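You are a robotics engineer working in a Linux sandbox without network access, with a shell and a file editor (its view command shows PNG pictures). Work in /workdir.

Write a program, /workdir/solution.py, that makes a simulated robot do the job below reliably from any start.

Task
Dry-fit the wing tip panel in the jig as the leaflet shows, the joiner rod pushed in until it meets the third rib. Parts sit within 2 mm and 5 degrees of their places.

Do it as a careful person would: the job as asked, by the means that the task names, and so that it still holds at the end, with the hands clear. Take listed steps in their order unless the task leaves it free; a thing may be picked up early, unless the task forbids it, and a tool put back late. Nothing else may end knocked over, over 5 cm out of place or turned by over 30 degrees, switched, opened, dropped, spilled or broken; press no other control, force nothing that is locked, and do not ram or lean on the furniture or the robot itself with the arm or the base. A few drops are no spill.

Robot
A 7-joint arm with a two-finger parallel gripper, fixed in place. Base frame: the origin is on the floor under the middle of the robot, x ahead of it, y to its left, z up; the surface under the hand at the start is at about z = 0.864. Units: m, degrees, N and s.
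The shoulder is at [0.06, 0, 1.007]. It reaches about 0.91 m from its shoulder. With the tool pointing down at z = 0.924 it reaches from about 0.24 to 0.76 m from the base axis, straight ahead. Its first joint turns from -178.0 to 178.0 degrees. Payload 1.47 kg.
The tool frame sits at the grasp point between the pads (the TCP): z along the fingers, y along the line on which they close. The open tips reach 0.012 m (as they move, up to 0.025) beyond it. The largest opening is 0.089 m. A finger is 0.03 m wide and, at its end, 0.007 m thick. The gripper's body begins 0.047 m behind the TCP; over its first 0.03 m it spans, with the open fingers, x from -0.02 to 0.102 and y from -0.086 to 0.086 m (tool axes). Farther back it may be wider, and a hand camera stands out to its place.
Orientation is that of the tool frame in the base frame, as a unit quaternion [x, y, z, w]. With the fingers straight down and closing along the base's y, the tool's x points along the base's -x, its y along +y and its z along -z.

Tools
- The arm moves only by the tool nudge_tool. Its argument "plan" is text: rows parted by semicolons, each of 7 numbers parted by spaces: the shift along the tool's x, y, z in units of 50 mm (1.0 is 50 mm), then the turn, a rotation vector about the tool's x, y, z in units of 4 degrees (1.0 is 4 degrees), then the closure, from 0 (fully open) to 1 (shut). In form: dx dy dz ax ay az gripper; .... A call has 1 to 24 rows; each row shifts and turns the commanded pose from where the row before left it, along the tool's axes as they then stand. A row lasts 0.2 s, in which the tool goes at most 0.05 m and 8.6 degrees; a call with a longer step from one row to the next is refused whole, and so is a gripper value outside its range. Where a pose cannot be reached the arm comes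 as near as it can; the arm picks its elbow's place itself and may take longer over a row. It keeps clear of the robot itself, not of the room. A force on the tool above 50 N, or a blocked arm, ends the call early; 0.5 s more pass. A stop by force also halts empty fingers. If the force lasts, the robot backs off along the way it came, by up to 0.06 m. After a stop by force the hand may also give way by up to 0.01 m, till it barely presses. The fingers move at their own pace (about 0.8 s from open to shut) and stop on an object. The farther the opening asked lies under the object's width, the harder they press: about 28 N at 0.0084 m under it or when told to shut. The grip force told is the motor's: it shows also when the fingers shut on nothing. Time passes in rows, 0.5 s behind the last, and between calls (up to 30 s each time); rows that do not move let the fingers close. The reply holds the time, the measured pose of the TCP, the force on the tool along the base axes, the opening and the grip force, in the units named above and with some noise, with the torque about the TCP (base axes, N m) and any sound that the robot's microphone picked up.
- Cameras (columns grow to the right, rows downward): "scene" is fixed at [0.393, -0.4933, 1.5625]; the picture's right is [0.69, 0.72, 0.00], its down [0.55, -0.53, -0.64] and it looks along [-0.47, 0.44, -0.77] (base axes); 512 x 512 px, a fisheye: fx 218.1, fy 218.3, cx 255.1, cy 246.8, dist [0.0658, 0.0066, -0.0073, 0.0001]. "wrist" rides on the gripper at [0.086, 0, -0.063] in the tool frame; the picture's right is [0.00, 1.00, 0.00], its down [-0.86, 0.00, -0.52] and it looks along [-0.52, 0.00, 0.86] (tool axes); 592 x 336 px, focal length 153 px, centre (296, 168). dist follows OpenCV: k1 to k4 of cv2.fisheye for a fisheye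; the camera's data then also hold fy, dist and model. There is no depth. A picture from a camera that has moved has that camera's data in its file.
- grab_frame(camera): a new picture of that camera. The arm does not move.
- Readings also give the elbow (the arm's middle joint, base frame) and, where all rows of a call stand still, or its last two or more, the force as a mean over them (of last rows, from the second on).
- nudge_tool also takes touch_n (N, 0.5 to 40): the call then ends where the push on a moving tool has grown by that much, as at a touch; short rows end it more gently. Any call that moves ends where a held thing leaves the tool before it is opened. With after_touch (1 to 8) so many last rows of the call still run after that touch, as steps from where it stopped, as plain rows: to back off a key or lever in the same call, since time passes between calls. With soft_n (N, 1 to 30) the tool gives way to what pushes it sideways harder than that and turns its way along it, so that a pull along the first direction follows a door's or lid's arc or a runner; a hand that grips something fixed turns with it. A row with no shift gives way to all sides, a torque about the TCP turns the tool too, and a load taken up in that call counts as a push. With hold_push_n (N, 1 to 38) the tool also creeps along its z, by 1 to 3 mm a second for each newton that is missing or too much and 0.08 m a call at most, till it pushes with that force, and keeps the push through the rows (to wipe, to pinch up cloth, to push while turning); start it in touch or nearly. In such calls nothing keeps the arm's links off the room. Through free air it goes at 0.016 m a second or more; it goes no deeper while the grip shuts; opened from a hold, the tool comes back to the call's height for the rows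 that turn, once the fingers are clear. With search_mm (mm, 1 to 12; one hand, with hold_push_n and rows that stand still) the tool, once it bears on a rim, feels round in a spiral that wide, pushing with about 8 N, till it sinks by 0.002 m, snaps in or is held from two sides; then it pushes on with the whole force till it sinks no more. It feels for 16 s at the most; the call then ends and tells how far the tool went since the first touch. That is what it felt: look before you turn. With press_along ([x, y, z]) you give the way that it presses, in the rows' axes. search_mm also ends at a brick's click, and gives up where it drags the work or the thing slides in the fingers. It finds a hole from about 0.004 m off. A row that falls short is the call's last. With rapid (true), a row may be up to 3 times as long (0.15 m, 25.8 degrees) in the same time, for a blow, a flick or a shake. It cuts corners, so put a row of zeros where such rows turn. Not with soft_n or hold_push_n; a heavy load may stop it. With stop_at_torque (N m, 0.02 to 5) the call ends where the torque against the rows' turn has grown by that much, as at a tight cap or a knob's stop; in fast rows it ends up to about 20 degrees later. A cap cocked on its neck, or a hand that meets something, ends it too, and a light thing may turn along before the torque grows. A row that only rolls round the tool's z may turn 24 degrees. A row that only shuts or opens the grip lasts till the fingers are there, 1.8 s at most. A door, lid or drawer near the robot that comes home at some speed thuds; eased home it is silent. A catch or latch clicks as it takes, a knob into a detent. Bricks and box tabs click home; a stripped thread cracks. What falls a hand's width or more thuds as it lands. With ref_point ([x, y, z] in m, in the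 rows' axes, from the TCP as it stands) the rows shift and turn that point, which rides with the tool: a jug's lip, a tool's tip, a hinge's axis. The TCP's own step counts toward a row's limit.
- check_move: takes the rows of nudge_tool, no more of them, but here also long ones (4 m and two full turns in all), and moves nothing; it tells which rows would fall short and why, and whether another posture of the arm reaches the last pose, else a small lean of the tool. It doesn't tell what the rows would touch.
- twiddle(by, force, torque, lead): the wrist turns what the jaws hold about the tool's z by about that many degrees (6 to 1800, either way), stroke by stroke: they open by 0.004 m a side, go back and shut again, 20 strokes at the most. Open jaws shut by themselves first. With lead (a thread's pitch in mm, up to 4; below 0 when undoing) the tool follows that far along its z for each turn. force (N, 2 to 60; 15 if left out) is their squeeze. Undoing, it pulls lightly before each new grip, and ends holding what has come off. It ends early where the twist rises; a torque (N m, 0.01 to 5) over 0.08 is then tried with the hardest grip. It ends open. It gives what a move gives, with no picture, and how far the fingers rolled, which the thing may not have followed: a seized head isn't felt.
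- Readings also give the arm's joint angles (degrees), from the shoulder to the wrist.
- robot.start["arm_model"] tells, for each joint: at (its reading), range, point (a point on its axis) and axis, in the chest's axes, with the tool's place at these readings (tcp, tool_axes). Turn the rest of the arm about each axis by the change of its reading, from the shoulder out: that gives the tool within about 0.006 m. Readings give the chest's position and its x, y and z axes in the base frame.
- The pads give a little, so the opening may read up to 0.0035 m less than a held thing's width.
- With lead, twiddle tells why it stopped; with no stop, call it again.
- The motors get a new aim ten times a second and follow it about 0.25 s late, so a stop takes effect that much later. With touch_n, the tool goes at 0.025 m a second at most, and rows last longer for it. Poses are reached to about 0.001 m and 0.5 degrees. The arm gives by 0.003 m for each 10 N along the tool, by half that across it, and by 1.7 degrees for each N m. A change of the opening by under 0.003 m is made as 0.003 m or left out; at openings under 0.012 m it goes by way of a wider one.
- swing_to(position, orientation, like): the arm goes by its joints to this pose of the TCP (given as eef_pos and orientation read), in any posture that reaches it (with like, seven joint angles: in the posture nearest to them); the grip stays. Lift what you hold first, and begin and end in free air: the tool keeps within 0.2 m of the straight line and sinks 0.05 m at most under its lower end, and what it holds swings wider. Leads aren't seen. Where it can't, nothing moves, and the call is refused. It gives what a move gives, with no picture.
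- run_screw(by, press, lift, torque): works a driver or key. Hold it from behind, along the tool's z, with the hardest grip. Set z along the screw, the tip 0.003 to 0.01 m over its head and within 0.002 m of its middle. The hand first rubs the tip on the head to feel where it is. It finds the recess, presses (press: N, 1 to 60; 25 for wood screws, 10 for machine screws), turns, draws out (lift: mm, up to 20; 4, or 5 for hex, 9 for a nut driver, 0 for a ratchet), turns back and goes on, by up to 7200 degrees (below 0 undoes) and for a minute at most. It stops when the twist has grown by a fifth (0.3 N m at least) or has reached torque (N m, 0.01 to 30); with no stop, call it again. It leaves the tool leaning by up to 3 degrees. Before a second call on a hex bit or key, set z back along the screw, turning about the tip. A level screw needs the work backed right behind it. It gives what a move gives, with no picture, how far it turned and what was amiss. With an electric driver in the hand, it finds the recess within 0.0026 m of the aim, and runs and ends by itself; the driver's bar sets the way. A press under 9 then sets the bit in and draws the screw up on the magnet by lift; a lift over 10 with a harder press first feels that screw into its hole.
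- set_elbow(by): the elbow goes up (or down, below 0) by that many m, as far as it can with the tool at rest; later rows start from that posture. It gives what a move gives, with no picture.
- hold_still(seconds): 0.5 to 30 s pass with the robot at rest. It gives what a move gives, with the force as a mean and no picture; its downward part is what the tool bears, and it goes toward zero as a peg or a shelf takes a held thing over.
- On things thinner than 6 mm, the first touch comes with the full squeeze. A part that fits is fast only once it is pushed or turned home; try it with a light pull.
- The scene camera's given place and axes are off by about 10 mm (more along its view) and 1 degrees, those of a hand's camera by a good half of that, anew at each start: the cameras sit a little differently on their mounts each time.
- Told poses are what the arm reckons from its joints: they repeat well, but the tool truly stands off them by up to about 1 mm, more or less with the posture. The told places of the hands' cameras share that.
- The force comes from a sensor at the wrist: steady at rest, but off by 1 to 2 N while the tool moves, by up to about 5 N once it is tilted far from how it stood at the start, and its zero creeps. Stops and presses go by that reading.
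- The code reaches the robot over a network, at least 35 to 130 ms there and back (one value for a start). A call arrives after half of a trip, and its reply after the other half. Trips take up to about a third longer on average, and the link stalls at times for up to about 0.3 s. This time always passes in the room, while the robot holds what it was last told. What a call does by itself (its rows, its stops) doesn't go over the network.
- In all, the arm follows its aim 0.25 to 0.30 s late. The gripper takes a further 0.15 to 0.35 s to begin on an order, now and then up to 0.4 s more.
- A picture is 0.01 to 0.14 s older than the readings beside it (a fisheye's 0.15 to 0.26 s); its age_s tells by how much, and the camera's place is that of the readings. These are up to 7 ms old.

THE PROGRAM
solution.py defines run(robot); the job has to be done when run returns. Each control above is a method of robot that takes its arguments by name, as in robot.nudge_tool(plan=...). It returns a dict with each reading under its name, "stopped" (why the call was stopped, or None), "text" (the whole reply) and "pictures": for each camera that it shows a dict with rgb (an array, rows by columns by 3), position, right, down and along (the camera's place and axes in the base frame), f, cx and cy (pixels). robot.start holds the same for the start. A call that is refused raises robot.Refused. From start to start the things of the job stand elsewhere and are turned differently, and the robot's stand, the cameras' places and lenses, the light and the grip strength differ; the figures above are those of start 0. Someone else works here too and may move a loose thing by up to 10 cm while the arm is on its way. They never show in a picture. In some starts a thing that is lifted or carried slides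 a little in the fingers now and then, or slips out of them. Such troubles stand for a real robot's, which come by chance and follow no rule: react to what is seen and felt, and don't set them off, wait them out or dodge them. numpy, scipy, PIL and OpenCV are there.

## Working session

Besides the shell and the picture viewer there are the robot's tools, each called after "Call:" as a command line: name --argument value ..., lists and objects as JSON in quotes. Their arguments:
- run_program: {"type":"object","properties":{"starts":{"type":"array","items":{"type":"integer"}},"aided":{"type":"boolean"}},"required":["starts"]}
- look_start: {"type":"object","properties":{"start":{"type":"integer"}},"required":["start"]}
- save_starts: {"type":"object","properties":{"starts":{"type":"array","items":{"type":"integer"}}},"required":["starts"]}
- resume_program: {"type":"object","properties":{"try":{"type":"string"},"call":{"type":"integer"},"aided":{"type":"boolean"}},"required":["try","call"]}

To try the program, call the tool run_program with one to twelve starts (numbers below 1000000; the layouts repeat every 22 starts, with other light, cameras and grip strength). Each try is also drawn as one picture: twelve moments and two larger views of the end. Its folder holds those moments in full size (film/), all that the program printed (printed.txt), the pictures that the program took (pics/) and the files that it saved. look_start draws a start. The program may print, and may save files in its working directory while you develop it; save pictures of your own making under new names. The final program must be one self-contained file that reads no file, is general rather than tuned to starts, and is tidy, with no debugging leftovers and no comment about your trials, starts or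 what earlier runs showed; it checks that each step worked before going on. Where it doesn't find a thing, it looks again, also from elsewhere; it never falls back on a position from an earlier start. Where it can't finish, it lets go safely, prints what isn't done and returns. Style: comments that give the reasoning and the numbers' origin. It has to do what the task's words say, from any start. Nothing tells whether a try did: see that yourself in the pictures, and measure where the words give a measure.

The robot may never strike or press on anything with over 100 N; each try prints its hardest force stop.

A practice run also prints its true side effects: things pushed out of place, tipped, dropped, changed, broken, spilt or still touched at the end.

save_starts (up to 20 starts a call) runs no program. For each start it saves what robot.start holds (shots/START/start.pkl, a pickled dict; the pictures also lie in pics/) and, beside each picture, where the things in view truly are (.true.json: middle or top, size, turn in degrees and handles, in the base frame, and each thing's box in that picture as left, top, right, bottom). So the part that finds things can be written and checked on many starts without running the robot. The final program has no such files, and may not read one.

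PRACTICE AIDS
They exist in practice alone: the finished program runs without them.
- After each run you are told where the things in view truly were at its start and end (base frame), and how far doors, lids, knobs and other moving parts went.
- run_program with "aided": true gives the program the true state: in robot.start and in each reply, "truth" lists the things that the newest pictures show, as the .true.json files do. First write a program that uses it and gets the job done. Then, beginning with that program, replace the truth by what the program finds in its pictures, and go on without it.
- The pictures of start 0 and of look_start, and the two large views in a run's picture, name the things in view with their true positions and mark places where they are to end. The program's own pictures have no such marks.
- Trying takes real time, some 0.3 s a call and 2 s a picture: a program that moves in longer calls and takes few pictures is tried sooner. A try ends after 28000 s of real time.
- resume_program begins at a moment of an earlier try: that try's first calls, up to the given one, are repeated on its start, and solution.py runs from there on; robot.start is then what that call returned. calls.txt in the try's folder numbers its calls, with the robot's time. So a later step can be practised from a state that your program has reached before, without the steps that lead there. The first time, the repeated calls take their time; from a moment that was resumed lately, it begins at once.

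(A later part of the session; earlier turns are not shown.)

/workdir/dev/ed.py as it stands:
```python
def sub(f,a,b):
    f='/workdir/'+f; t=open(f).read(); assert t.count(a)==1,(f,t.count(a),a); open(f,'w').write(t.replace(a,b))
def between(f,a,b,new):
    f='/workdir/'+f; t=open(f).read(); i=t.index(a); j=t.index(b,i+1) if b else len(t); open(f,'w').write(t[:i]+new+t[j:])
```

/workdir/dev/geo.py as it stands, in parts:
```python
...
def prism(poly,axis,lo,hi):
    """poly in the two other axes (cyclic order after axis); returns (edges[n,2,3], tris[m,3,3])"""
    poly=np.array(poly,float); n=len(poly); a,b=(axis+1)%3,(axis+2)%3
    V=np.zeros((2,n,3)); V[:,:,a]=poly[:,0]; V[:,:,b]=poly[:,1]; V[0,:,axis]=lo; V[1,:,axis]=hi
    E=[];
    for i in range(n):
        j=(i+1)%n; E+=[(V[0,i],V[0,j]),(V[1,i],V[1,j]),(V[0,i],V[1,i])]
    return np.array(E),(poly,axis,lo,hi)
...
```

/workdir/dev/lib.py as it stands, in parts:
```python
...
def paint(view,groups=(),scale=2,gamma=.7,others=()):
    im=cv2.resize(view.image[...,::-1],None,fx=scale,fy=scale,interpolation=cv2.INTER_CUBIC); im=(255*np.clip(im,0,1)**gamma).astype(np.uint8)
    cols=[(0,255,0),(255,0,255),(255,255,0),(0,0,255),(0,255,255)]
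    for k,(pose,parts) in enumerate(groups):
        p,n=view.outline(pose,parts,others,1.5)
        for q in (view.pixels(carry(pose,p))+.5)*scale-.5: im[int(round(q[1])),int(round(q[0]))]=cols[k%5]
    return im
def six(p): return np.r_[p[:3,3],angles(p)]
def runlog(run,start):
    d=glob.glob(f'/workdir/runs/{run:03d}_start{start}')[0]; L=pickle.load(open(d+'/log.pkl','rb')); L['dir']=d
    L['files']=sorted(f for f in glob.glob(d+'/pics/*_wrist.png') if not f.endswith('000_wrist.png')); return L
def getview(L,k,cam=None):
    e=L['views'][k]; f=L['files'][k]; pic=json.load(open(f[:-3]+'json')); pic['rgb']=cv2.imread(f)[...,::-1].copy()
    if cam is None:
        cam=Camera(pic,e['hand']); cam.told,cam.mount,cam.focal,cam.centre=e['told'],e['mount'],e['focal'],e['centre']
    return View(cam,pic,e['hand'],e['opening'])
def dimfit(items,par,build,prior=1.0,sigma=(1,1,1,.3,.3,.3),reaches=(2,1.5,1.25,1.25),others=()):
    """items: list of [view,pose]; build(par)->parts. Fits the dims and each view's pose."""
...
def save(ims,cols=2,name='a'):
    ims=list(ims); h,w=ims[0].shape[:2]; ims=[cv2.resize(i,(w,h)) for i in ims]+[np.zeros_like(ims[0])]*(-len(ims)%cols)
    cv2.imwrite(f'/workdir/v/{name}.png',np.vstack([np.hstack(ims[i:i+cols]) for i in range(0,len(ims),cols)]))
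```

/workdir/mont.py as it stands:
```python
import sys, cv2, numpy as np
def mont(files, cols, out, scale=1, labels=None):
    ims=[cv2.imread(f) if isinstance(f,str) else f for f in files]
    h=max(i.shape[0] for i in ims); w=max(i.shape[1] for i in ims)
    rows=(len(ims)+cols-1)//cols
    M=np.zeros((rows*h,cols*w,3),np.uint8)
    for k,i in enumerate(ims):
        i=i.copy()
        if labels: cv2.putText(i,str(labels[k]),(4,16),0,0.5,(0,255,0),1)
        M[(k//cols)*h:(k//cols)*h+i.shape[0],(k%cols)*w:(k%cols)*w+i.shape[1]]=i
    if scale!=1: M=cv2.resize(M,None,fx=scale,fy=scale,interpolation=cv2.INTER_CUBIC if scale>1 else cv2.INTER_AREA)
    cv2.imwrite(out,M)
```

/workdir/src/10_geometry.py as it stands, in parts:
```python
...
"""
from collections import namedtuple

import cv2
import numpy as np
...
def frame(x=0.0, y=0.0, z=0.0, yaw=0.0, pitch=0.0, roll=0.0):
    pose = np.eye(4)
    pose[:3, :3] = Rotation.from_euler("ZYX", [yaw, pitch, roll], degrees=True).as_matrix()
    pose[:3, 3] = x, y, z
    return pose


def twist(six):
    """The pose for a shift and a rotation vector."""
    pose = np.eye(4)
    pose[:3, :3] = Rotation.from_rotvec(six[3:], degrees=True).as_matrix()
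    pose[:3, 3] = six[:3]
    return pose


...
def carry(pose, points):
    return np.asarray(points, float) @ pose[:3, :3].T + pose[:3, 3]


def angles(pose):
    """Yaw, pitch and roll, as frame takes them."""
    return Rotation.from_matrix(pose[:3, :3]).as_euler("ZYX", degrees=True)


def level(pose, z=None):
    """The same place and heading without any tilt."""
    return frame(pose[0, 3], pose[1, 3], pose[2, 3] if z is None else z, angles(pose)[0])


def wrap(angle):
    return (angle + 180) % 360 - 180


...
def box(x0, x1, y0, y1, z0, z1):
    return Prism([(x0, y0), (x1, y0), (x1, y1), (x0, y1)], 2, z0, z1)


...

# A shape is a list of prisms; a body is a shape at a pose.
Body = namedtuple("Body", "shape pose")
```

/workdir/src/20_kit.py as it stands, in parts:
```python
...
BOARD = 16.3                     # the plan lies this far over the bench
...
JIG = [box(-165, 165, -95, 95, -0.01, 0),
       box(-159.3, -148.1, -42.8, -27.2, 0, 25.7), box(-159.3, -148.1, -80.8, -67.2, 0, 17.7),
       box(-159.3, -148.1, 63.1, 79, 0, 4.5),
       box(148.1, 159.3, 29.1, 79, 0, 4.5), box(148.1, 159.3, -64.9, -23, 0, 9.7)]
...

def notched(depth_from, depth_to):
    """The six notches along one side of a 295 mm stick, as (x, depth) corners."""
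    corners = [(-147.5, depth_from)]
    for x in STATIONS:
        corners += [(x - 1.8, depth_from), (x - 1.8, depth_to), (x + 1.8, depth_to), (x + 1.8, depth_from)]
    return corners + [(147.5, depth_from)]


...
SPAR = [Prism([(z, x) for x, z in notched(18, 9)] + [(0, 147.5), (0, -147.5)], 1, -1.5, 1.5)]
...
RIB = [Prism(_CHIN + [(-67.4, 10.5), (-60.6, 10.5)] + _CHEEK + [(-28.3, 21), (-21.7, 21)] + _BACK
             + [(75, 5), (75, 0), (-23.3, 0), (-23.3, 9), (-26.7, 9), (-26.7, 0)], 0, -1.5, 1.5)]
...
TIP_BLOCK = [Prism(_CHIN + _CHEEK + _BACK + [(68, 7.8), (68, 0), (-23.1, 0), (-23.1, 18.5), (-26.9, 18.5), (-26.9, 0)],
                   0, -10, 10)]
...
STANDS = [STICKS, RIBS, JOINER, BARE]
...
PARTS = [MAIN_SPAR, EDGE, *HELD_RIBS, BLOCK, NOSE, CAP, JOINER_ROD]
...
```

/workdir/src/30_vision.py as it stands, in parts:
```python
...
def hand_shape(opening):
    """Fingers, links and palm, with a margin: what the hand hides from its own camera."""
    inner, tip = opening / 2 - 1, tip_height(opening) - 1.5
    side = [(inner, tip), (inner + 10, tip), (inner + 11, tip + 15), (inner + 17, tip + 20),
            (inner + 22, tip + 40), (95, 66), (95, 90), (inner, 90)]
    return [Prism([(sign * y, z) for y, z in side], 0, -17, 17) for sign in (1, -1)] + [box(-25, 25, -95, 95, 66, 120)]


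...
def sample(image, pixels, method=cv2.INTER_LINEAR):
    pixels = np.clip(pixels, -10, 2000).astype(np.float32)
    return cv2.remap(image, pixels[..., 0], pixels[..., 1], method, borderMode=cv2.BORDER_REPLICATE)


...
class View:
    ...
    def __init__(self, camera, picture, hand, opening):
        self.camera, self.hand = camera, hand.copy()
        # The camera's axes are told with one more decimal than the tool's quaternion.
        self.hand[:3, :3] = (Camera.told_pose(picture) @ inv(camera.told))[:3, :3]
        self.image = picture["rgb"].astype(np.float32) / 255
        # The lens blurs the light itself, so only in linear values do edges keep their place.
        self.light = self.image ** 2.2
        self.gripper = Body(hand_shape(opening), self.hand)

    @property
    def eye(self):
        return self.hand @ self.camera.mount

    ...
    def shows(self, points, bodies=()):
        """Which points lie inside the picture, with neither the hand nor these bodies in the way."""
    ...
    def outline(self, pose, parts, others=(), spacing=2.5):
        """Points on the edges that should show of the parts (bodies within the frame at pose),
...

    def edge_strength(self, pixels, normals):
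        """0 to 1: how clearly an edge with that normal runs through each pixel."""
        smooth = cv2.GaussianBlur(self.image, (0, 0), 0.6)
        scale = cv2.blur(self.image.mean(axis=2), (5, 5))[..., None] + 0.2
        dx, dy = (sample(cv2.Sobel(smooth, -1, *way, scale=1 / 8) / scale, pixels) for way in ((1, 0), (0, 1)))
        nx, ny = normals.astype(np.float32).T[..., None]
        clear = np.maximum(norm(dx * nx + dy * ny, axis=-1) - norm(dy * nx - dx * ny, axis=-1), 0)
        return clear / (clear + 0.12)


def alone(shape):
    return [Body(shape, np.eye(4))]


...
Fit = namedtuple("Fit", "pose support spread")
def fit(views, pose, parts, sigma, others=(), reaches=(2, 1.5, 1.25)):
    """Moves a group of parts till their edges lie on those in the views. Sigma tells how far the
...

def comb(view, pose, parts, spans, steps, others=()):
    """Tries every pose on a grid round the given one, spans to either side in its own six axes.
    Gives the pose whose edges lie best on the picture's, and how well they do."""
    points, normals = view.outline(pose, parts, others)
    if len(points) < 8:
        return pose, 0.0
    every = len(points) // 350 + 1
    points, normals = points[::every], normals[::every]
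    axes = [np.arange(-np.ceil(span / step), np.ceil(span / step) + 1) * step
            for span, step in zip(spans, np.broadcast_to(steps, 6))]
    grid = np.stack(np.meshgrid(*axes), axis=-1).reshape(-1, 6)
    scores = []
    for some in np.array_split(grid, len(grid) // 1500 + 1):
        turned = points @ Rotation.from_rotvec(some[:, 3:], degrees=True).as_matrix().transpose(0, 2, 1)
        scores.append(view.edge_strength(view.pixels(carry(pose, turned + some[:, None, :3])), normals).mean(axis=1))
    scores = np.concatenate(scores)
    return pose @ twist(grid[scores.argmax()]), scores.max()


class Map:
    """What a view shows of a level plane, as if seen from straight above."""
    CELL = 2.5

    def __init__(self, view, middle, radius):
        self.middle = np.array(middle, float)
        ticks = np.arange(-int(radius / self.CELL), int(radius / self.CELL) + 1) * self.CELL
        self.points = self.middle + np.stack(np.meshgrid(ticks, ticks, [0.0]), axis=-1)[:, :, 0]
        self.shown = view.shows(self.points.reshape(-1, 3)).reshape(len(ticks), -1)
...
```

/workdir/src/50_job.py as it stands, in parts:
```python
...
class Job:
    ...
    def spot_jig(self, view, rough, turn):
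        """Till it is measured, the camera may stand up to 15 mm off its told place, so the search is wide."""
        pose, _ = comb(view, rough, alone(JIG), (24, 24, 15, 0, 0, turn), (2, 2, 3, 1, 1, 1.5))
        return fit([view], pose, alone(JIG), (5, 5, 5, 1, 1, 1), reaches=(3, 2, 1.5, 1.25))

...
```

View /workdir/v/a.png

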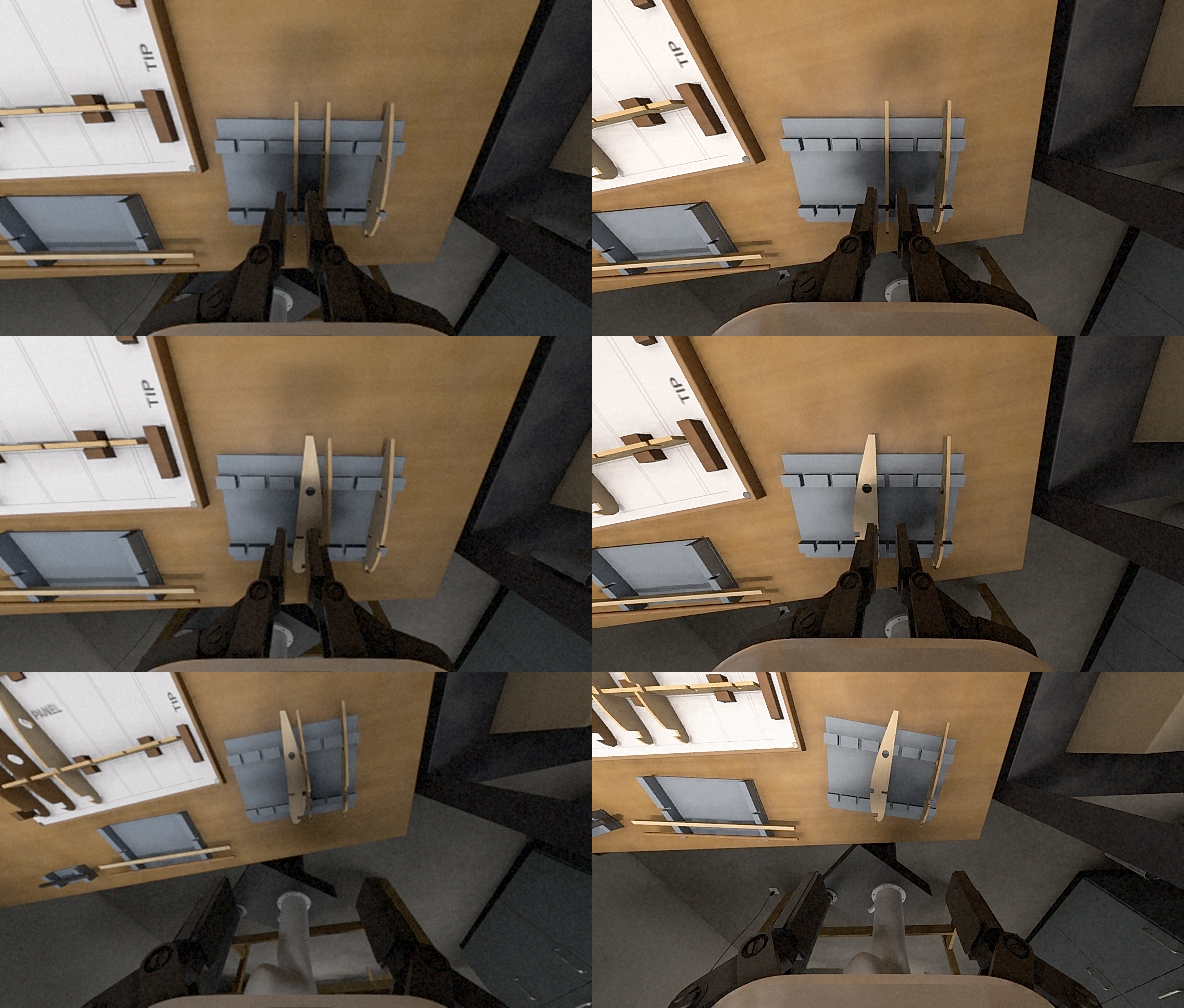

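```bash
cd /workdir; cp -r src old/src_028; python3 - <<'E'
exec(open('dev/ed.py').read())
sub('src/10_geometry.py','from collections import namedtuple\n','from collections import namedtuple\nfrom functools import cached_property\n')
between('src/30_vision.py','    def edge_strength(','def alone(','''    @cached_property
    def gradients(self):
        smooth = cv2.GaussianBlur(self.image, (0, 0), 0.6)
        scale = cv2.blur(self.image.mean(axis=2), (5, 5))[..., None] + 0.2
        return [cv2.Sobel(smooth, -1, *way, scale=1 / 8) / scale for way in ((1, 0), (0, 1))]

    def edge_strength(self, pixels, normals):
        """0 to 1: how clearly an edge with that normal runs through each pixel."""
        dx, dy = (sample(gradient, pixels) for gradient in self.gradients)
        nx, ny = normals.astype(np.float32).T[..., None]
        clear = np.maximum(norm(dx * nx + dy * ny, axis=-1) - norm(dy * nx - dx * ny, axis=-1), 0)
        return clear / (clear + 0.12)

    def overlook(self, bodies):
        """Takes the hand and the edges of these bodies out of edge_strength, so that only what is new counts."""
        rows, columns = np.indices(self.image.shape[:2])
        rays = np.c_[(np.c_[columns.ravel(), rows.ravel()] - self.camera.centre) / self.camera.focal, np.ones(rows.size)]
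        new = self.shows(carry(self.eye, 300 * rays)).reshape(rows.shape).astype(np.uint8)
        for pixel in self.pixels(self.outline(np.eye(4), bodies, spacing=1)[0]):
            cv2.circle(new, (16 * pixel).astype(int).tolist(), 16, 0, -1, shift=4)
        self.gradients = [gradient * new[..., None] for gradient in self.gradients]


''')
between('src/30_vision.py','def comb(','class Map','''def comb(views, pose, parts, spans, steps, others=(), most=350):
    """Tries every pose on a grid round the given one, spans to either side in its own six axes, with at most
    so many edge points a view. Gives the pose whose edges lie best on the pictures', and how well they do."""
    axes = [np.arange(-np.ceil(span / step), np.ceil(span / step) + 1) * step
            for span, step in zip(spans, np.broadcast_to(steps, 6))]
    grid = np.stack(np.meshgrid(*axes), axis=-1).reshape(-1, 6)
    scores = np.zeros(len(grid))
    for view in views:
        points, normals = view.outline(pose, parts, others)
        if len(points) < 8:
            continue
        every = len(points) // most + 1
        points, normals = points[::every], normals[::every]
        for some in np.array_split(np.arange(len(grid)), len(grid) // 1500 + 1):
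            turned = points @ Rotation.from_rotvec(grid[some, 3:], degrees=True).as_matrix().transpose(0, 2, 1)
            pixels = view.pixels(carry(pose, turned + grid[some, None, :3]))
            scores[some] += view.edge_strength(pixels, normals).mean(axis=1) / len(views)
    return (pose @ twist(grid[scores.argmax()]) if scores.any() else pose), scores.max()


''')
import re
t=open('src/50_job.py').read(); t=t.replace('comb(view,','comb([view],'); open('src/50_job.py','w').write(t)
E
cat > /tmp/a.py <<'E'
exec(open('/workdir/dev/lib.py').read())
for n in (15,17,28,31,32,33,34,35,36,37):
    L=runlog(28,n)
    for i,d in enumerate(L['drops']):
        e=L['views'][d['first']]; T={}
        for c in L['calls'][e['call']-1:e['call']+2]:
            for t in c['truth']: T[t['name']+str(t['centre'] if 'rib' in t['name'] else '')]=t
        key={'main spar':'main spar','trailing edge':'trailing','leading edge dowel':'dowel','top spar':'top spar','joiner rod':'rod','tip block':'block'}.get(d['part'])
        if key:
            t=[t for k,t in T.items() if key in k]
            if t: t=t[0]; print(n,i,d['part'],carry(inv(d['pose']),1000*np.array(t['centre'])),round(wrap(t['yaw']-angles(d['pose'])[0]),1),t['tilt'],t.get('foot_top_z'))
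            else: print(n,i,d['part'],'not in view')
E
python3 /tmp/a.py
```

```text
15 0 leading edge dowel [ -1.61 -35.59 -16.21] 1.2 142 [0.863, 0.871]
15 1 top spar [ -2.85 -12.5    3.64] 9.1 66 [0.88, 0.888]
15 4 joiner rod [ 1.   -0.12  1.78] 180.0 13 [0.878, 0.89]
15 5 tip block [-21.33  -5.29  14.55] 0.1 0 [0.864, 0.891]
17 0 leading edge dowel [ 4.04 -0.3  -0.45] 1.1 38 [0.879, 0.887]
17 1 top spar [-2.26 27.58  3.98] 7.5 180 [0.882, 0.888]
17 4 joiner rod [  0.6  -25.33  -3.36] -148.0 103 [0.863, 0.895]
17 5 tip block [-21.47   0.1   11.75] 38.4 90 [0.864, 0.884]
28 0 main spar [-1.14 -0.25  8.94] -0.0 0 [0.875, 0.893]
28 3 joiner rod [  7.53 -12.62  -3.37] -160.2 164 [0.863, 0.896]
28 4 tip block [-0.15 -2.7  13.98] 0.8 0 [0.864, 0.891]
31 0 main spar [-0.44  0.04  8.59] -0.1 0 [0.875, 0.893]
31 3 joiner rod [-4.41  0.01  1.13] 179.7 38 [0.877, 0.891]
31 4 tip block [15.97 -5.68 10.23] 4.8 90 [0.864, 0.884]
32 0 leading edge dowel [  0.99 -21.42  -4.21] 15.5 55 [0.863, 0.892]
32 1 top spar [ -0.21 -11.7    4.19] 8.4 26 [0.88, 0.888]
32 3 joiner rod [-1.99 -1.71  2.16] -179.2 13 [0.878, 0.89]
32 4 tip block [22.1  -5.43 14.48] -10.4 0 [0.864, 0.891]
33 0 main spar [ 0.43 -0.16  8.79] 0.2 0 [0.875, 0.893]
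33 3 joiner rod [2.69 3.45 3.32] 174.0 13 [0.877, 0.894]
33 4 tip block [-5.67  0.07 13.12] 10.1 0 [0.864, 0.891]
34 0 main spar [0.01 0.1  9.53] -0.2 0 [0.875, 0.893]
34 3 joiner rod [-1.58 -1.39  2.08] 178.0 13 [0.878, 0.89]
34 4 tip block [-41.26   3.76  11.86] 29.0 90 [0.864, 0.884]
35 0 leading edge dowel [-2.26 -0.57  0.41] 0.1 13 [0.879, 0.886]
35 1 top spar [-0.01 -0.27  2.81] -0.4 0 [0.88, 0.886]
35 4 joiner rod [ 2.37 12.67 -2.73] 158.9 42 [0.862, 0.896]
35 5 tip block [26.75 -7.5  13.7 ] 8.5 0 [0.864, 0.891]
36 0 main spar [-0.64 -0.03  8.5 ] -0.1 0 [0.875, 0.893]
36 3 joiner rod [4.44 0.55 1.61] 179.0 13 [0.878, 0.89]
36 4 tip block [21.01 -5.59 10.93] 0.0 90 [0.864, 0.884]
37 0 trailing edge [0.94 0.27 3.8 ] 0.5 0 [0.882, 0.89]
37 3 joiner rod [  2.92 -27.3   -3.79] -140.2 151 [0.862, 0.896]
37 4 tip block [18.77 -7.3  11.17] 11.0 90 [0.864, 0.884]
```

```bash
cd /workdir; python3 - <<'E'
exec(open('dev/ed.py').read())
sub('src/30_vision.py','class Map:','''def seek(views, near, shape, rolls, known):
    """Finds a long thing that lies anyhow within 100 mm and 60 degrees of near, a level frame at about its height.
    The first view tells along which lines it may lie, and the others how high and how steeply."""
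    for view in views:
        view.overlook(known)
    core, found = core_of(shape), []
    step = np.degrees(3 / size_of(shape)[0])             # the turn that moves its ends by 1.5 mm
    for roll, aside, yaw in product(rolls, (-70, 0, 70), range(-52, 53, 15)):
        lying = [Body(shape, frame(roll=roll) @ inv(core))]
        pose, score = comb(views[:1], near @ frame(0, aside, 0, yaw), lying, (36, 35, 0, 0, 0, 7.5),
                           (12, 1.5, 1, 1, 1, step), most=60)
        found.append((score, pose, lying))
    best = Fit(near, 0.0, None)
    for _, pose, lying in sorted(found, key=lambda entry: -entry[0])[:10]:
        pose, _ = comb(views, pose, lying, (0, 6, 18, 0, 12 * step, 3 * step), (1, 1.5, 2, 1, 1.5 * step, step), most=40)
        pose, _ = comb(views, pose, lying, (70, 1, 2, 0, 0, 0), 1, known)
        pose, _ = comb(views, pose, lying, (2, 2, 3, 24 * (len(rolls) > 1), step, step), (1, 1, 1, 8, step, step), known, 150)
        seen = fit(views, pose, lying, (2, 2, 2, 6 * (len(rolls) > 1), 1, 1), known)
        seen = Fit(seen.pose @ lying[0].pose, comb(views, seen.pose, lying, np.zeros(6), 1, known)[1], seen.support)
        DEBUG.append((_, seen))
        best = max(best, seen, key=lambda seen: seen.support)
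    return best


class Map:''')
sub('src/10_geometry.py','from functools import cached_property\n','from functools import cached_property\nfrom itertools import product\n')
sub('src/10_geometry.py','# A shape is a list','''def corners_of(shape):
    return np.vstack([prism.edges[:, 0] for prism in shape])


def core_of(shape):
    """The frame in the middle of a shape, with x along its length."""
    low, high = corners_of(shape).min(axis=0), corners_of(shape).max(axis=0)
    return frame(*(low + high) / 2, 90 * np.argmax(high - low))


def size_of(shape):
    """Length, width and height."""
    return np.ptp(carry(inv(core_of(shape)), corners_of(shape)), axis=0)


DEBUG = []
# A shape is a list''')
E
cat > dev/seektest.py <<'E'
exec(open('/workdir/dev/lib.py').read())
PN={p.name:p for p in PARTS}
def known_of(d):
    K=[Body(JIG,d['jig'])]+[Body(PN[n].shape,d['jig']@p) for n,p in d['fitted']]
    for s in STANDS:
        if s.name in d['stands'] and s.shape:
            K+=[Body(s.shape,d['stands'][s.name])]+[Body(PN[n].shape,d['stands'][s.name]@PN[n].stored) for n in d['waiting'] if PN[n].stand is s]
    return K
ims=[]
for n in map(int,sys.argv[1].split(',')):
    L=runlog(28,n)
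    for i,d in enumerate(L['drops']):
        part=PN[d['part']]
        if sys.argv[2:] and not any(w in part.name for w in sys.argv[2].split(',')): continue
        V=[getview(L,d['first']+k) for k in range(3)]; K=known_of(d); core=core_of(part.shape)
        rolls=(0,-90,90,-45,45) if part.shape in (RIB,SPAR,TIP_BLOCK) else (0,)
        t=time.time(); DEBUG.clear(); s=seek(V,level(d['pose']@core,d['bench']+18),part.shape,rolls,K)
        c=six(inv(d['pose']@core)@s.pose@core); far=[f for _,f in DEBUG if norm(((f.pose-s.pose)@core)[:3,3])>8]
        print(n,i,part.name[:12],c.round(1),'score %.2f supp %.2f'%s[1:],'rival %.2f %.2f'%(max([f[1:] for f in far]) if far else (0,0)),'%.0fs'%(time.time()-t),flush=True)
        ims.append(paint(V[0],[(s.pose,alone(part.shape))],scale=1))
save(ims,3)
E
(python3 dev/seektest.py 15,17,28,31,32 dowel,top,rod,block,main > /tmp/o1 2>&1 & python3 dev/seektest.py 33,34,35,36,37 dowel,top,rod,block,trail > /tmp/o2 2>&1; wait); cat /tmp/o1 /tmp/o2
```

```text
15 0 leading edge [ -0.7 -39.9 -20.3  -1.    1.3  -0. ] score 0.47 supp 0.77 rival 0.44 0.74 10s
15 1 top spar [ -2.9 -12.4   0.3   8.7  -0.    0. ] score 0.59 supp 0.75 rival 0.50 0.70 11s
15 4 joiner rod [ 0.6  0.1  0.8  0.2 -0.3 -0. ] score 0.49 supp 0.90 rival 0.29 0.45 9s
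15 5 tip block [-0.1 20.6  1.1  0.1  0.5 -2.8] score 0.61 supp 0.76 rival 0.29 0.33 19s
17 0 leading edge [ 13.3   1.8 -10.1   0.8  -0.5  -0. ] score 0.36 supp 0.66 rival 0.34 0.49 11s
17 1 top spar [-2.8 27.   1.3  7.1 -0.1 -0. ] score 0.66 supp 0.69 rival 0.31 0.55 12s
17 4 joiner rod [  0.2 -25.9  -4.4  32.   -9.6   0.2] score 0.55 supp 0.92 rival 0.16 0.34 9s
17 5 tip block [  3.6  23.   -0.2  -1.3  -1.5 -76.4] score 0.72 supp 0.83 rival 0.30 0.40 17s
28 0 main spar [-0.6 -0.3 -0.6 -0.  -0.1  0.4] score 0.53 supp 0.90 rival 0.44 0.56 25s
28 3 joiner rod [  8.1 -12.1  -3.5  19.5  -9.9   0.3] score 0.46 supp 0.85 rival 0.29 0.47 10s
28 4 tip block [ 1.2  0.7  0.9  1.  -0.3 -0.1] score 0.58 supp 0.89 rival 0.30 0.35 18s
31 0 main spar [  0.3  -3.   -0.4  -0.1   0.1 -17.1] score 0.51 supp 0.74 rival 0.43 0.47 23s
31 3 joiner rod [-6.1 -3.  -9.4 -0.7  3.1 -0. ] score 0.42 supp 0.51 rival 0.41 0.75 7s
31 4 tip block [ -1.4 -16.3  -0.8   4.6  -0.6  79.3] score 0.63 supp 0.82 rival 0.29 0.28 15s
32 0 leading edge [-52.5 -44.4 -21.9   9.5  -0.1   0. ] score 0.37 supp 0.56 rival 0.34 0.47 9s
32 1 top spar [ -0.8 -13.4  -1.2   8.8  -0.   -0. ] score 0.54 supp 0.55 rival 0.40 0.54 10s
32 3 joiner rod [-1.9 -1.8  1.7  1.2 -0.1 -0. ] score 0.48 supp 0.84 rival 0.23 0.28 6s
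32 4 tip block [ -2.1 -22.4  -0.4 -10.2  -0.4  -1.4] score 0.61 supp 0.90 rival 0.49 0.57 14s
33 3 joiner rod [ -12.9 -145.4   -3.1  -64.     9.1   -0.6] score 0.49 supp 0.60 rival 0.44 0.62 7s
33 4 tip block [ 4.2  5.8 -0.6  9.8  0.3 -1.2] score 0.65 supp 0.82 rival 0.28 0.29 18s
34 3 joiner rod [-1.2 -0.4 -0.2 -1.6 -0.2 -0. ] score 0.44 supp 0.85 rival 0.27 0.41 8s
34 4 tip block [  7.6  40.9  -2.7 -13.9  -0.2 -89.2] score 0.53 supp 0.85 rival 0.25 0.35 18s
35 0 leading edge [  0.4   0.1 -16.4   0.   -1.2   0. ] score 0.33 supp 0.68 rival 0.33 0.38 11s
35 1 top spar [ 0.2  0.  -0.1 -0.   0.1  0. ] score 0.64 supp 0.81 rival 0.44 0.47 11s
35 4 joiner rod [  1.9  13.4  -3.7 -20.8  -9.3   0.4] score 0.50 supp 0.86 rival 0.27 0.41 10s
35 5 tip block [ -3.8 -25.8   0.4   8.4  -0.2   2.5] score 0.65 supp 0.83 rival 0.34 0.44 16s
36 3 joiner rod [ 3.  -0.9  1.1 -0.7 -0.2  0. ] score 0.50 supp 0.89 rival 0.29 0.35 9s
36 4 tip block [ -0.8 -24.6  -2.8  -1.8  -2.1  71.7] score 0.63 supp 0.71 rival 0.39 0.42 15s
37 0 trailing edg [ 0.6 -0.2 -0.7  0.3  0.   0. ] score 0.65 supp 0.95 rival 0.35 0.44 10s
37 3 joiner rod [  3.  -27.5  -5.1  39.9  -9.3   0.2] score 0.56 supp 0.89 rival 0.28 0.31 10s
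37 4 tip block [ -3.2 -20.5  -2.    5.9  -0.6  79.9] score 0.63 supp 0.74 rival 0.34 0.42 16s
```

```bash
cd /workdir; cat > /tmp/a.py <<'E'
exec(open('/workdir/dev/lib.py').read())
ims=[]
for n,i in ((15,0),(32,0),(33,3)):
    L=runlog(28,n); d=L['drops'][i]
    for k in (0,1): ims.append(paint(getview(L,d['first']+k),scale=2)[60:560,200:1000])
save(ims,2)
E
python3 /tmp/a.py
```

```text
(no output)
```

View /workdir/v/a.png

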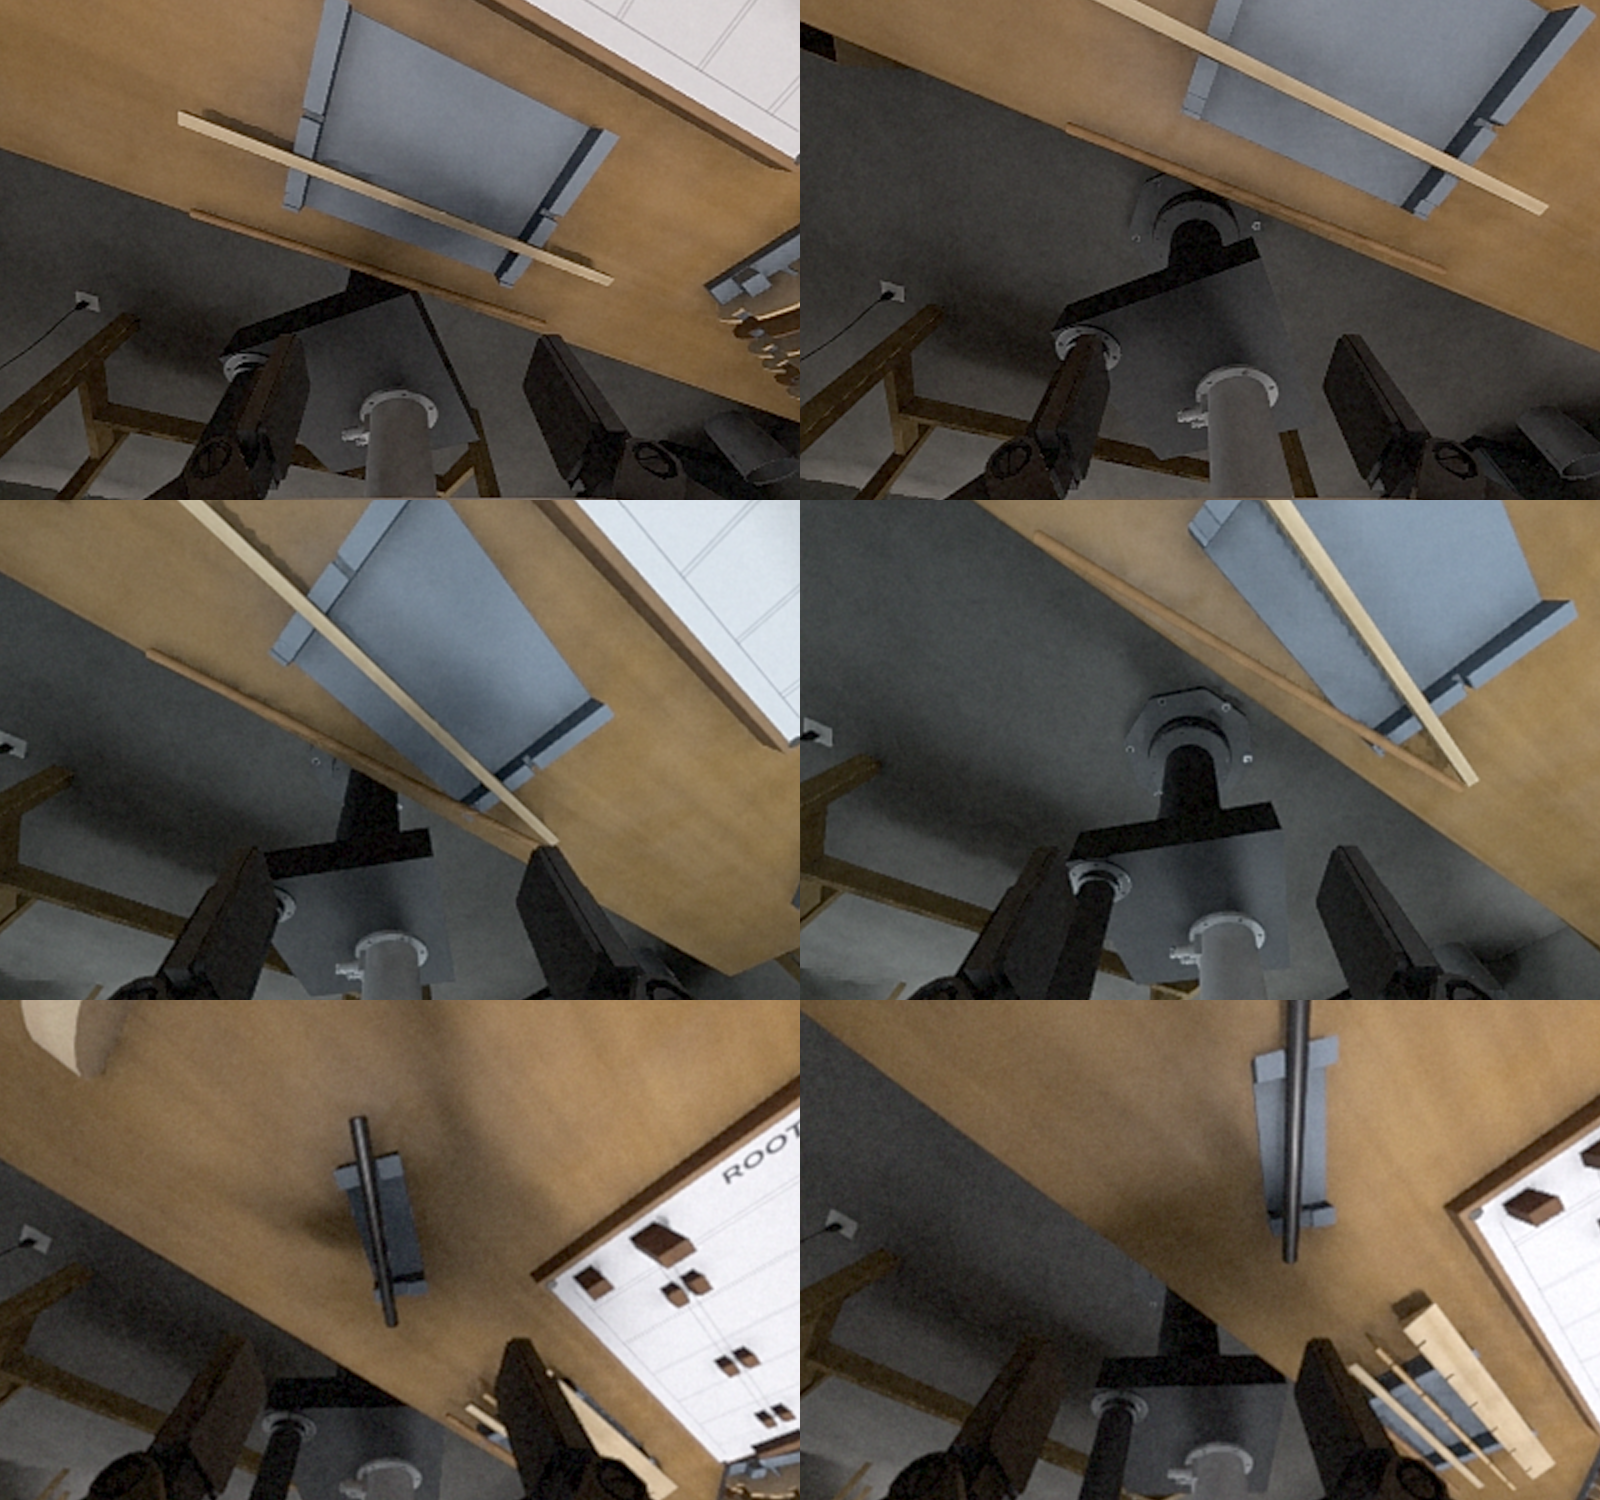

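```bash
cd /workdir; cat > /tmp/a.py <<'E'
exec(open('/workdir/dev/lib.py').read())
for n in (15,17,28,33):
    L=runlog(28,n); J=L['jig']; cam=getview(L,7).camera
    V=[getview(L,k,cam) for k in range(0,6)]
    items=[[v,fit([v],J,alone(JIG),(1,1,1,.2,.2,.3)).pose] for v in V]
    build=lambda p: alone(JIG)+alone([box(p['x0'],p['x1'],p['y0'],p['y1'],-16.3,p['z'])])
    dimfit(items,dict(x0=-171,x1=171,y0=-101,y1=101,z=-.3),build,prior=dict(x0=3,x1=3,y0=3,y1=3,z=.1),reaches=(4,3,2,1.5,1.25))
save([paint(it[0],[(it[1],alone(JIG)+alone([box(-171,171,-101,101,-16.3,-.3)]))],scale=2) for it in items[2:4]],1)
E
python3 /tmp/a.py
```

```text
mad 0.20531130939722061
{'x0': -165.3, 'x1': 165.32, 'y0': -95.26, 'y1': 99.41, 'z': -0.61}
mad 0.20055258005857468
{'x0': -165.38, 'x1': 169.4, 'y0': -95.34, 'y1': 99.43, 'z': -0.64}
mad 0.1983143150806427
{'x0': -165.34, 'x1': 165.32, 'y0': -95.28, 'y1': 99.35, 'z': -0.58}
mad 0.18865063473582266
{'x0': -165.3, 'x1': 165.3, 'y0': -95.29, 'y1': 99.45, 'z': -0.55}
```

View /workdir/v/a.png

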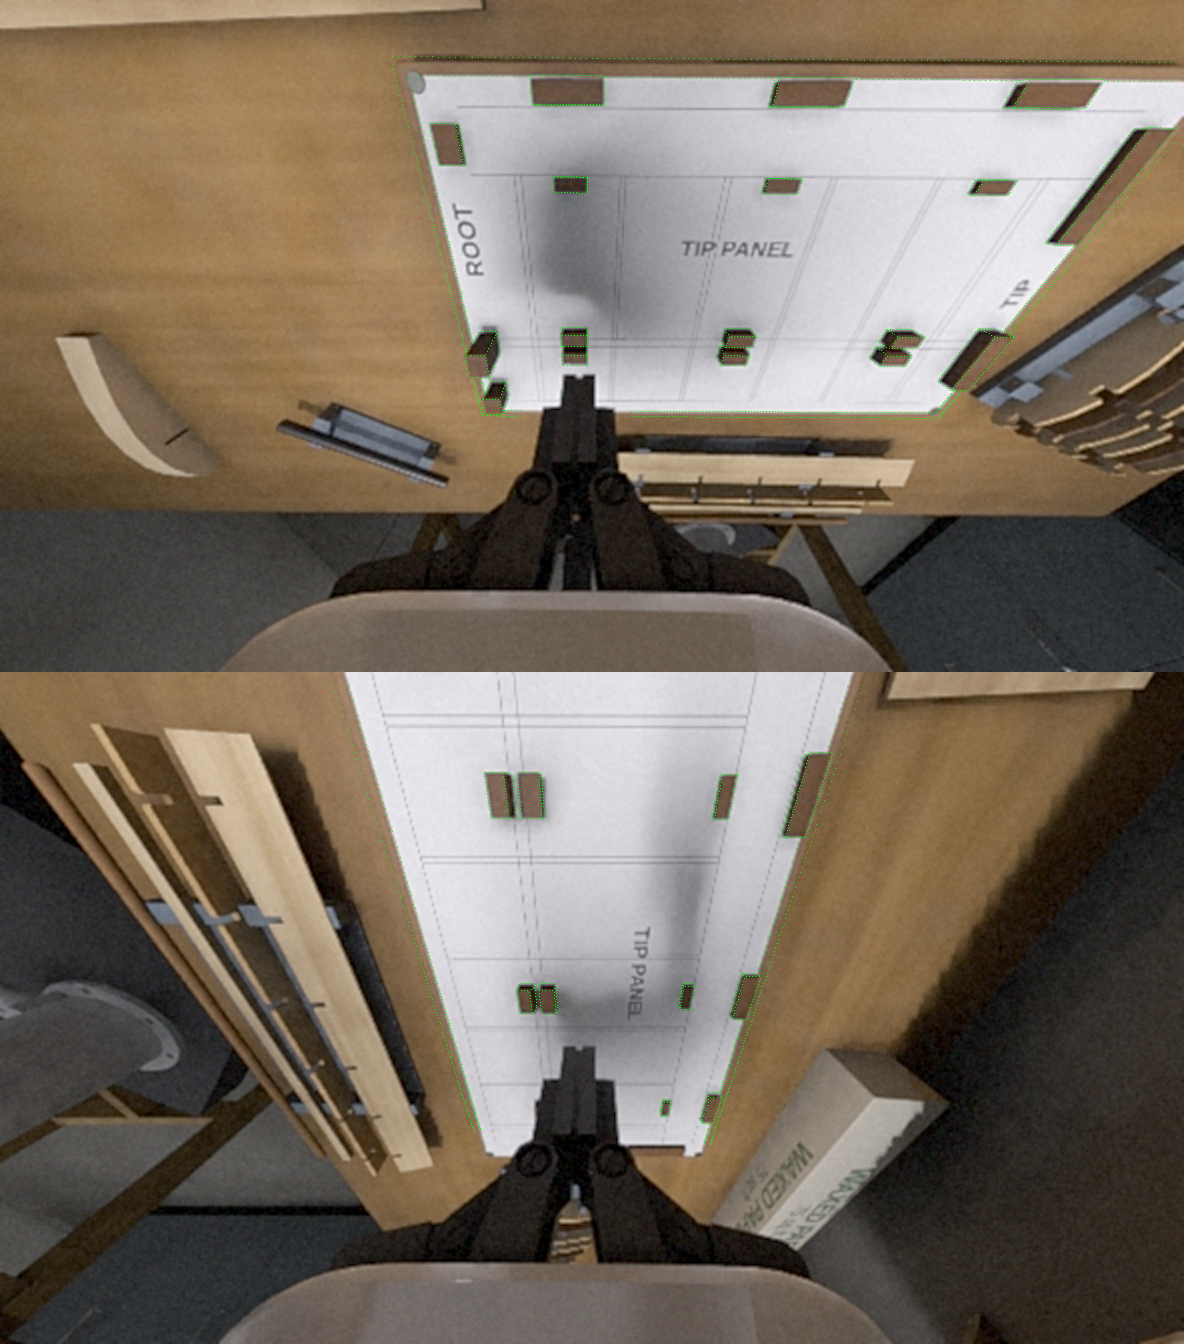

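```bash
cd /workdir; python3 - <<'E'
exec(open('dev/ed.py').read())
sub('src/20_kit.py','''

def notched(''','''BUILDING_BOARD = [box(-170, 170, -100, 100, -BOARD, -0.3)]


def notched(''')
sub('src/30_vision.py','''        self.gripper = Body(hand_shape(opening), self.hand)
''','''        self.gripper = Body(hand_shape(opening), self.hand)
        self.known = np.zeros(self.image.shape[:2], np.float32)
''')
between('src/30_vision.py','    def edge_strength(','def alone(','''    def edge_strength(self, pixels, normals):
        """0 to 1: how clearly an edge with that normal runs through each pixel. What is overlooked counts as faint."""
        dx, dy = (sample(gradient, pixels) for gradient in self.gradients)
        nx, ny = normals.astype(np.float32).T[..., None]
        clear = np.maximum(norm(dx * nx + dy * ny, axis=-1) - norm(dy * nx - dx * ny, axis=-1), 0)
        return np.where(sample(self.known, pixels) > 0.5, 0.1, clear / (clear + 0.12))

    def overlook(self, bodies):
        """Takes the hand and the edges of these bodies out of edge_strength, so that only what is new counts."""
        rows, columns = np.indices(self.known.shape)
        rays = np.c_[(np.c_[columns.ravel(), rows.ravel()] - self.camera.centre) / self.camera.focal, np.ones(rows.size)]
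        self.known = 1 - self.shows(carry(self.eye, 300 * rays)).reshape(rows.shape).astype(np.float32)
        for pixel in self.pixels(self.outline(np.eye(4), bodies, spacing=1)[0]):
            cv2.circle(self.known, (16 * pixel).astype(int).tolist(), 16, 1, -1, shift=4)


''')
between('src/30_vision.py','def comb(','class Map','''def comb(views, pose, parts, spans, steps, others=(), most=350, pieces=1):
    """Tries every pose on a grid round the given one, spans to either side in its own six axes, with at most
    so many edge points a view. Gives the pose whose edges lie best on the pictures', and how well they do.
    Over several pieces of the outline that is a geometric mean, which one strong edge cannot carry."""
    axes = [np.arange(-np.ceil(span / step), np.ceil(span / step) + 1) * step
            for span, step in zip(spans, np.broadcast_to(steps, 6))]
    grid = np.stack(np.meshgrid(*axes), axis=-1).reshape(-1, 6)
    scores = np.zeros(len(grid))
    for view in views:
        points, normals = view.outline(pose, parts, others)
        if len(points) < 8:
            continue
        every = len(points) // most + 1
        points, normals = points[::every], normals[::every]
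        for some in np.array_split(np.arange(len(grid)), len(grid) // 1500 + 1):
            turned = points @ Rotation.from_rotvec(grid[some, 3:], degrees=True).as_matrix().transpose(0, 2, 1)
            strength = view.edge_strength(view.pixels(carry(pose, turned + grid[some, None, :3])), normals)
            logs = [np.log(piece.mean(axis=1) + 0.02) for piece in np.array_split(strength, pieces, axis=1)]
            scores[some] += np.exp(np.mean(logs, axis=0)) / len(views)
    return (pose @ twist(grid[scores.argmax()]) if scores.any() else pose), scores.max()


def seek(views, near, shape, rolls, known, floor):
    """Finds a long thing that lies anyhow within 100 mm and 60 degrees of near, a level frame at about its height.
    The first view tells along which lines it may lie, and the others how high and how steeply."""
    core, lines, best = core_of(shape), [], (near, 0.0)
    step = np.degrees(3 / size_of(shape)[0])             # the turn that moves its ends by 1.5 mm
    for roll, aside, yaw in product(rolls, (-70, 0, 70), range(-52, 53, 15)):
        lying = [Body(shape, frame(roll=roll) @ inv(core))]
        lines.append((*comb(views[:1], near @ frame(0, aside, 0, yaw), lying, (36, 35, 0, 0, 0, 7.5),
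                            (12, 1.5, 1, 1, 1, step), most=64, pieces=8), lying))
    tilt = 24 * (len(rolls) > 1)
    for pose, _, lying in sorted(lines, key=lambda line: -line[1])[:10]:
        for spans, steps, most in (((0, 7.5, 18, 0, 12 * step, 3 * step), (1, 1.5, 2, 1, 1.5 * step, step), 48),
                                   ((70, 1, 2, 0, 0, 0), 1, 200),
                                   ((2, 2, 3, tilt, step, step), (1, 1, 1, 8, step, step), 120)):
            pose, _ = comb(views, pose, lying, spans, steps, most=most, pieces=8)
        pose = fit(views, pose, lying, (2, 2, 2, tilt, 1, 1), known, reaches=(2, 2, 1.5, 1.25)).pose
        score = comb(views, pose, lying, np.zeros(6), 1, pieces=8)[1]
        pose = pose @ lying[0].pose
        DEBUG.append((pose, score))
        if score > best[1] and carry(pose, corners_of(shape))[:, 2].min() > floor - 3:
            best = pose, score
    return best


''')
sub('dev/seektest.py',"K=[Body(JIG,d['jig'])]","K=[Body(JIG+BUILDING_BOARD,d['jig'])]")
between('dev/seektest.py',"        t=time.time()","save(ims",'''        t=time.time(); [v.overlook(K) for v in V]; out=''
        for first in range(3):
            DEBUG.clear(); P,sc=seek(V[first:]+V[:first],level(d['pose']@core,d['bench']+18),part.shape,rolls,K,d['bench'])
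            c=six(inv(d['pose']@core)@P@core); far=[f for p,f in DEBUG if norm(((p-P)@core)[:3,3])>8]
            out+=' | %s %.2f/%.2f'%(np.array2string(c.round(0).astype(int)),sc,max(far+[0]))
        print(n,i,part.name[:8],out,'%.0fs'%(time.time()-t),flush=True)
        ims.append(paint(V[0],[(P,alone(part.shape))],scale=1))
''')
E
(python3 dev/seektest.py 15,17,28,31 dowel,top,rod,block > /tmp/o1 2>&1 & python3 dev/seektest.py 32,33,35,36 dowel,top,rod,block > /tmp/o2 2>&1; wait); cat /tmp/o1 /tmp/o2
```

```text
15 0 leading   | [ 1 23  2  0  0  0] 0.29/0.46 | [-1 23  3  0  0  0] 0.28/0.46 | [-1 23  3  0  0  0] 0.28/0.46 28s
15 1 top spar  | [ -3 -12   0   9   0   0] 0.60/0.51 | [ -3 -12   0   9   0   0] 0.60/0.51 | [ -3 -12   0   9   0   0] 0.60/0.51 23s
15 4 joiner r  | [1 0 1 0 0 0] 0.51/0.22 | [1 0 1 0 0 0] 0.51/0.23 | [1 0 1 0 0 0] 0.51/0.22 18s
15 5 tip bloc  | [ 0 21  1  0  0 -3] 0.61/0.30 | [ 0 21  1  0  0 -3] 0.61/0.27 | [ 0 21  1  0  0 -3] 0.61/0.26 41s
17 0 leading   | [ 6  0 -2  1  1  0] 0.36/0.18 | [ 5  0 -2  1  1  0] 0.35/0.22 | [ 6  0 -2  1  1  0] 0.36/0.17 24s
17 1 top spar  | [-3 27  1  7  0  0] 0.68/0.31 | [-3 27  1  7  0  0] 0.68/0.33 | [-3 27  1  7  0  0] 0.68/0.34 24s
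17 4 joiner r  | [  0 -26  -4  32 -10   0] 0.57/0.21 | [  0 -26  -4  32 -10   0] 0.57/0.21 | [  0 -26  -4  32 -10   0] 0.57/0.21 20s
17 5 tip bloc  | [  4  23   0  -1   0 -78] 0.74/0.31 | [  4  23   0  -1   0 -78] 0.74/0.31 | [  4  23   0  -1  -1 -75] 0.72/0.37 41s
28 3 joiner r  | [  8 -12  -4  20 -10   0] 0.48/0.26 | [  8 -12  -3  20 -10   0] 0.48/0.26 | [  8 -12  -4  20 -10   0] 0.48/0.28 22s
28 4 tip bloc  | [1 1 1 1 0 0] 0.57/0.23 | [1 1 1 1 0 0] 0.58/0.25 | [1 1 1 1 0 0] 0.58/0.26 42s
31 3 joiner r  | [-5 -1  1  0 -1  0] 0.43/0.26 | [-5 -1  1  0 -1  0] 0.43/0.22 | [-5 -3 -9 -1  2  0] 0.38/0.25 21s
31 4 tip bloc  | [ -1 -16  -1   5   0  79] 0.64/0.31 | [ -1 -16  -1   5   0  79] 0.64/0.29 | [ -1 -16  -1   5  -1  79] 0.64/0.29 45s
32 0 leading   | [  2 -20  -5  15  -5   0] 0.31/0.30 | [  2 -21  -6  16  -5   0] 0.34/0.32 | [  4 -19  -3  15  -4   0] 0.34/0.31 29s
32 1 top spar  | [  1 -13  -1   9   0   0] 0.55/0.36 | [  1 -13  -1   9   0   0] 0.55/0.37 | [ -1 -13  -1   9   0   0] 0.55/0.36 24s
32 3 joiner r  | [-2 -2  2  1  0  0] 0.50/0.22 | [-2 -2  2  1  0  0] 0.50/0.23 | [-2 -2  2  1  0  0] 0.50/0.22 20s
32 4 tip bloc  | [ -3 -22   0 -10  -2  -1] 0.61/0.22 | [ -2 -22   0 -10   0  -1] 0.61/0.36 | [ -3 -22   0 -10  -2  -1] 0.61/0.41 40s
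33 3 joiner r  | [ 2  3  3 -6  2  0] 0.48/0.38 | [ 2  1 -3 -7  8  0] 0.42/0.29 | [ 4  4  1 -4  5 -1] 0.43/0.20 20s
33 4 tip bloc  | [ 4  6 -1 10  0 -1] 0.65/0.20 | [ 4  6 -1 10  1 -1] 0.65/0.50 | [ 4  6 -1 10  0 -2] 0.65/0.51 37s
35 0 leading   | [  8 -34  -1  -5   0   0] 0.22/0.32 | [  43 -159   -3  -52   -5    0] 0.12/0.32 | [ 63 -39   0  -5   0   0] 0.22/0.32 24s
35 1 top spar  | [0 0 0 0 0 0] 0.65/0.26 | [0 0 0 0 0 0] 0.65/0.26 | [0 0 0 0 0 0] 0.65/0.26 25s
35 4 joiner r  | [  2  13  -4 -21  -9   0] 0.51/0.25 | [  2  13  -4 -21  -9   0] 0.51/0.18 | [  2  13  -4 -21  -9   0] 0.51/0.17 21s
35 5 tip bloc  | [ -4 -26   0   8   0   2] 0.65/0.23 | [ -4 -26   0   8   0   2] 0.65/0.25 | [ -4 -26   0   8   0   3] 0.65/0.29 42s
36 3 joiner r  | [ 3 -1  1 -1  0  0] 0.52/0.25 | [ 3 -1  1 -1  0  0] 0.52/0.25 | [ 3 -1  1 -1  0  0] 0.52/0.25 22s
36 4 tip bloc  | [  1 -20   4   0  -4 -24] 0.31/0.64 | [  0 -18  11   0  -1 -29] 0.30/0.64 | [-55 -69  -3 -48   1 -90] 0.26/0.63 45s
```

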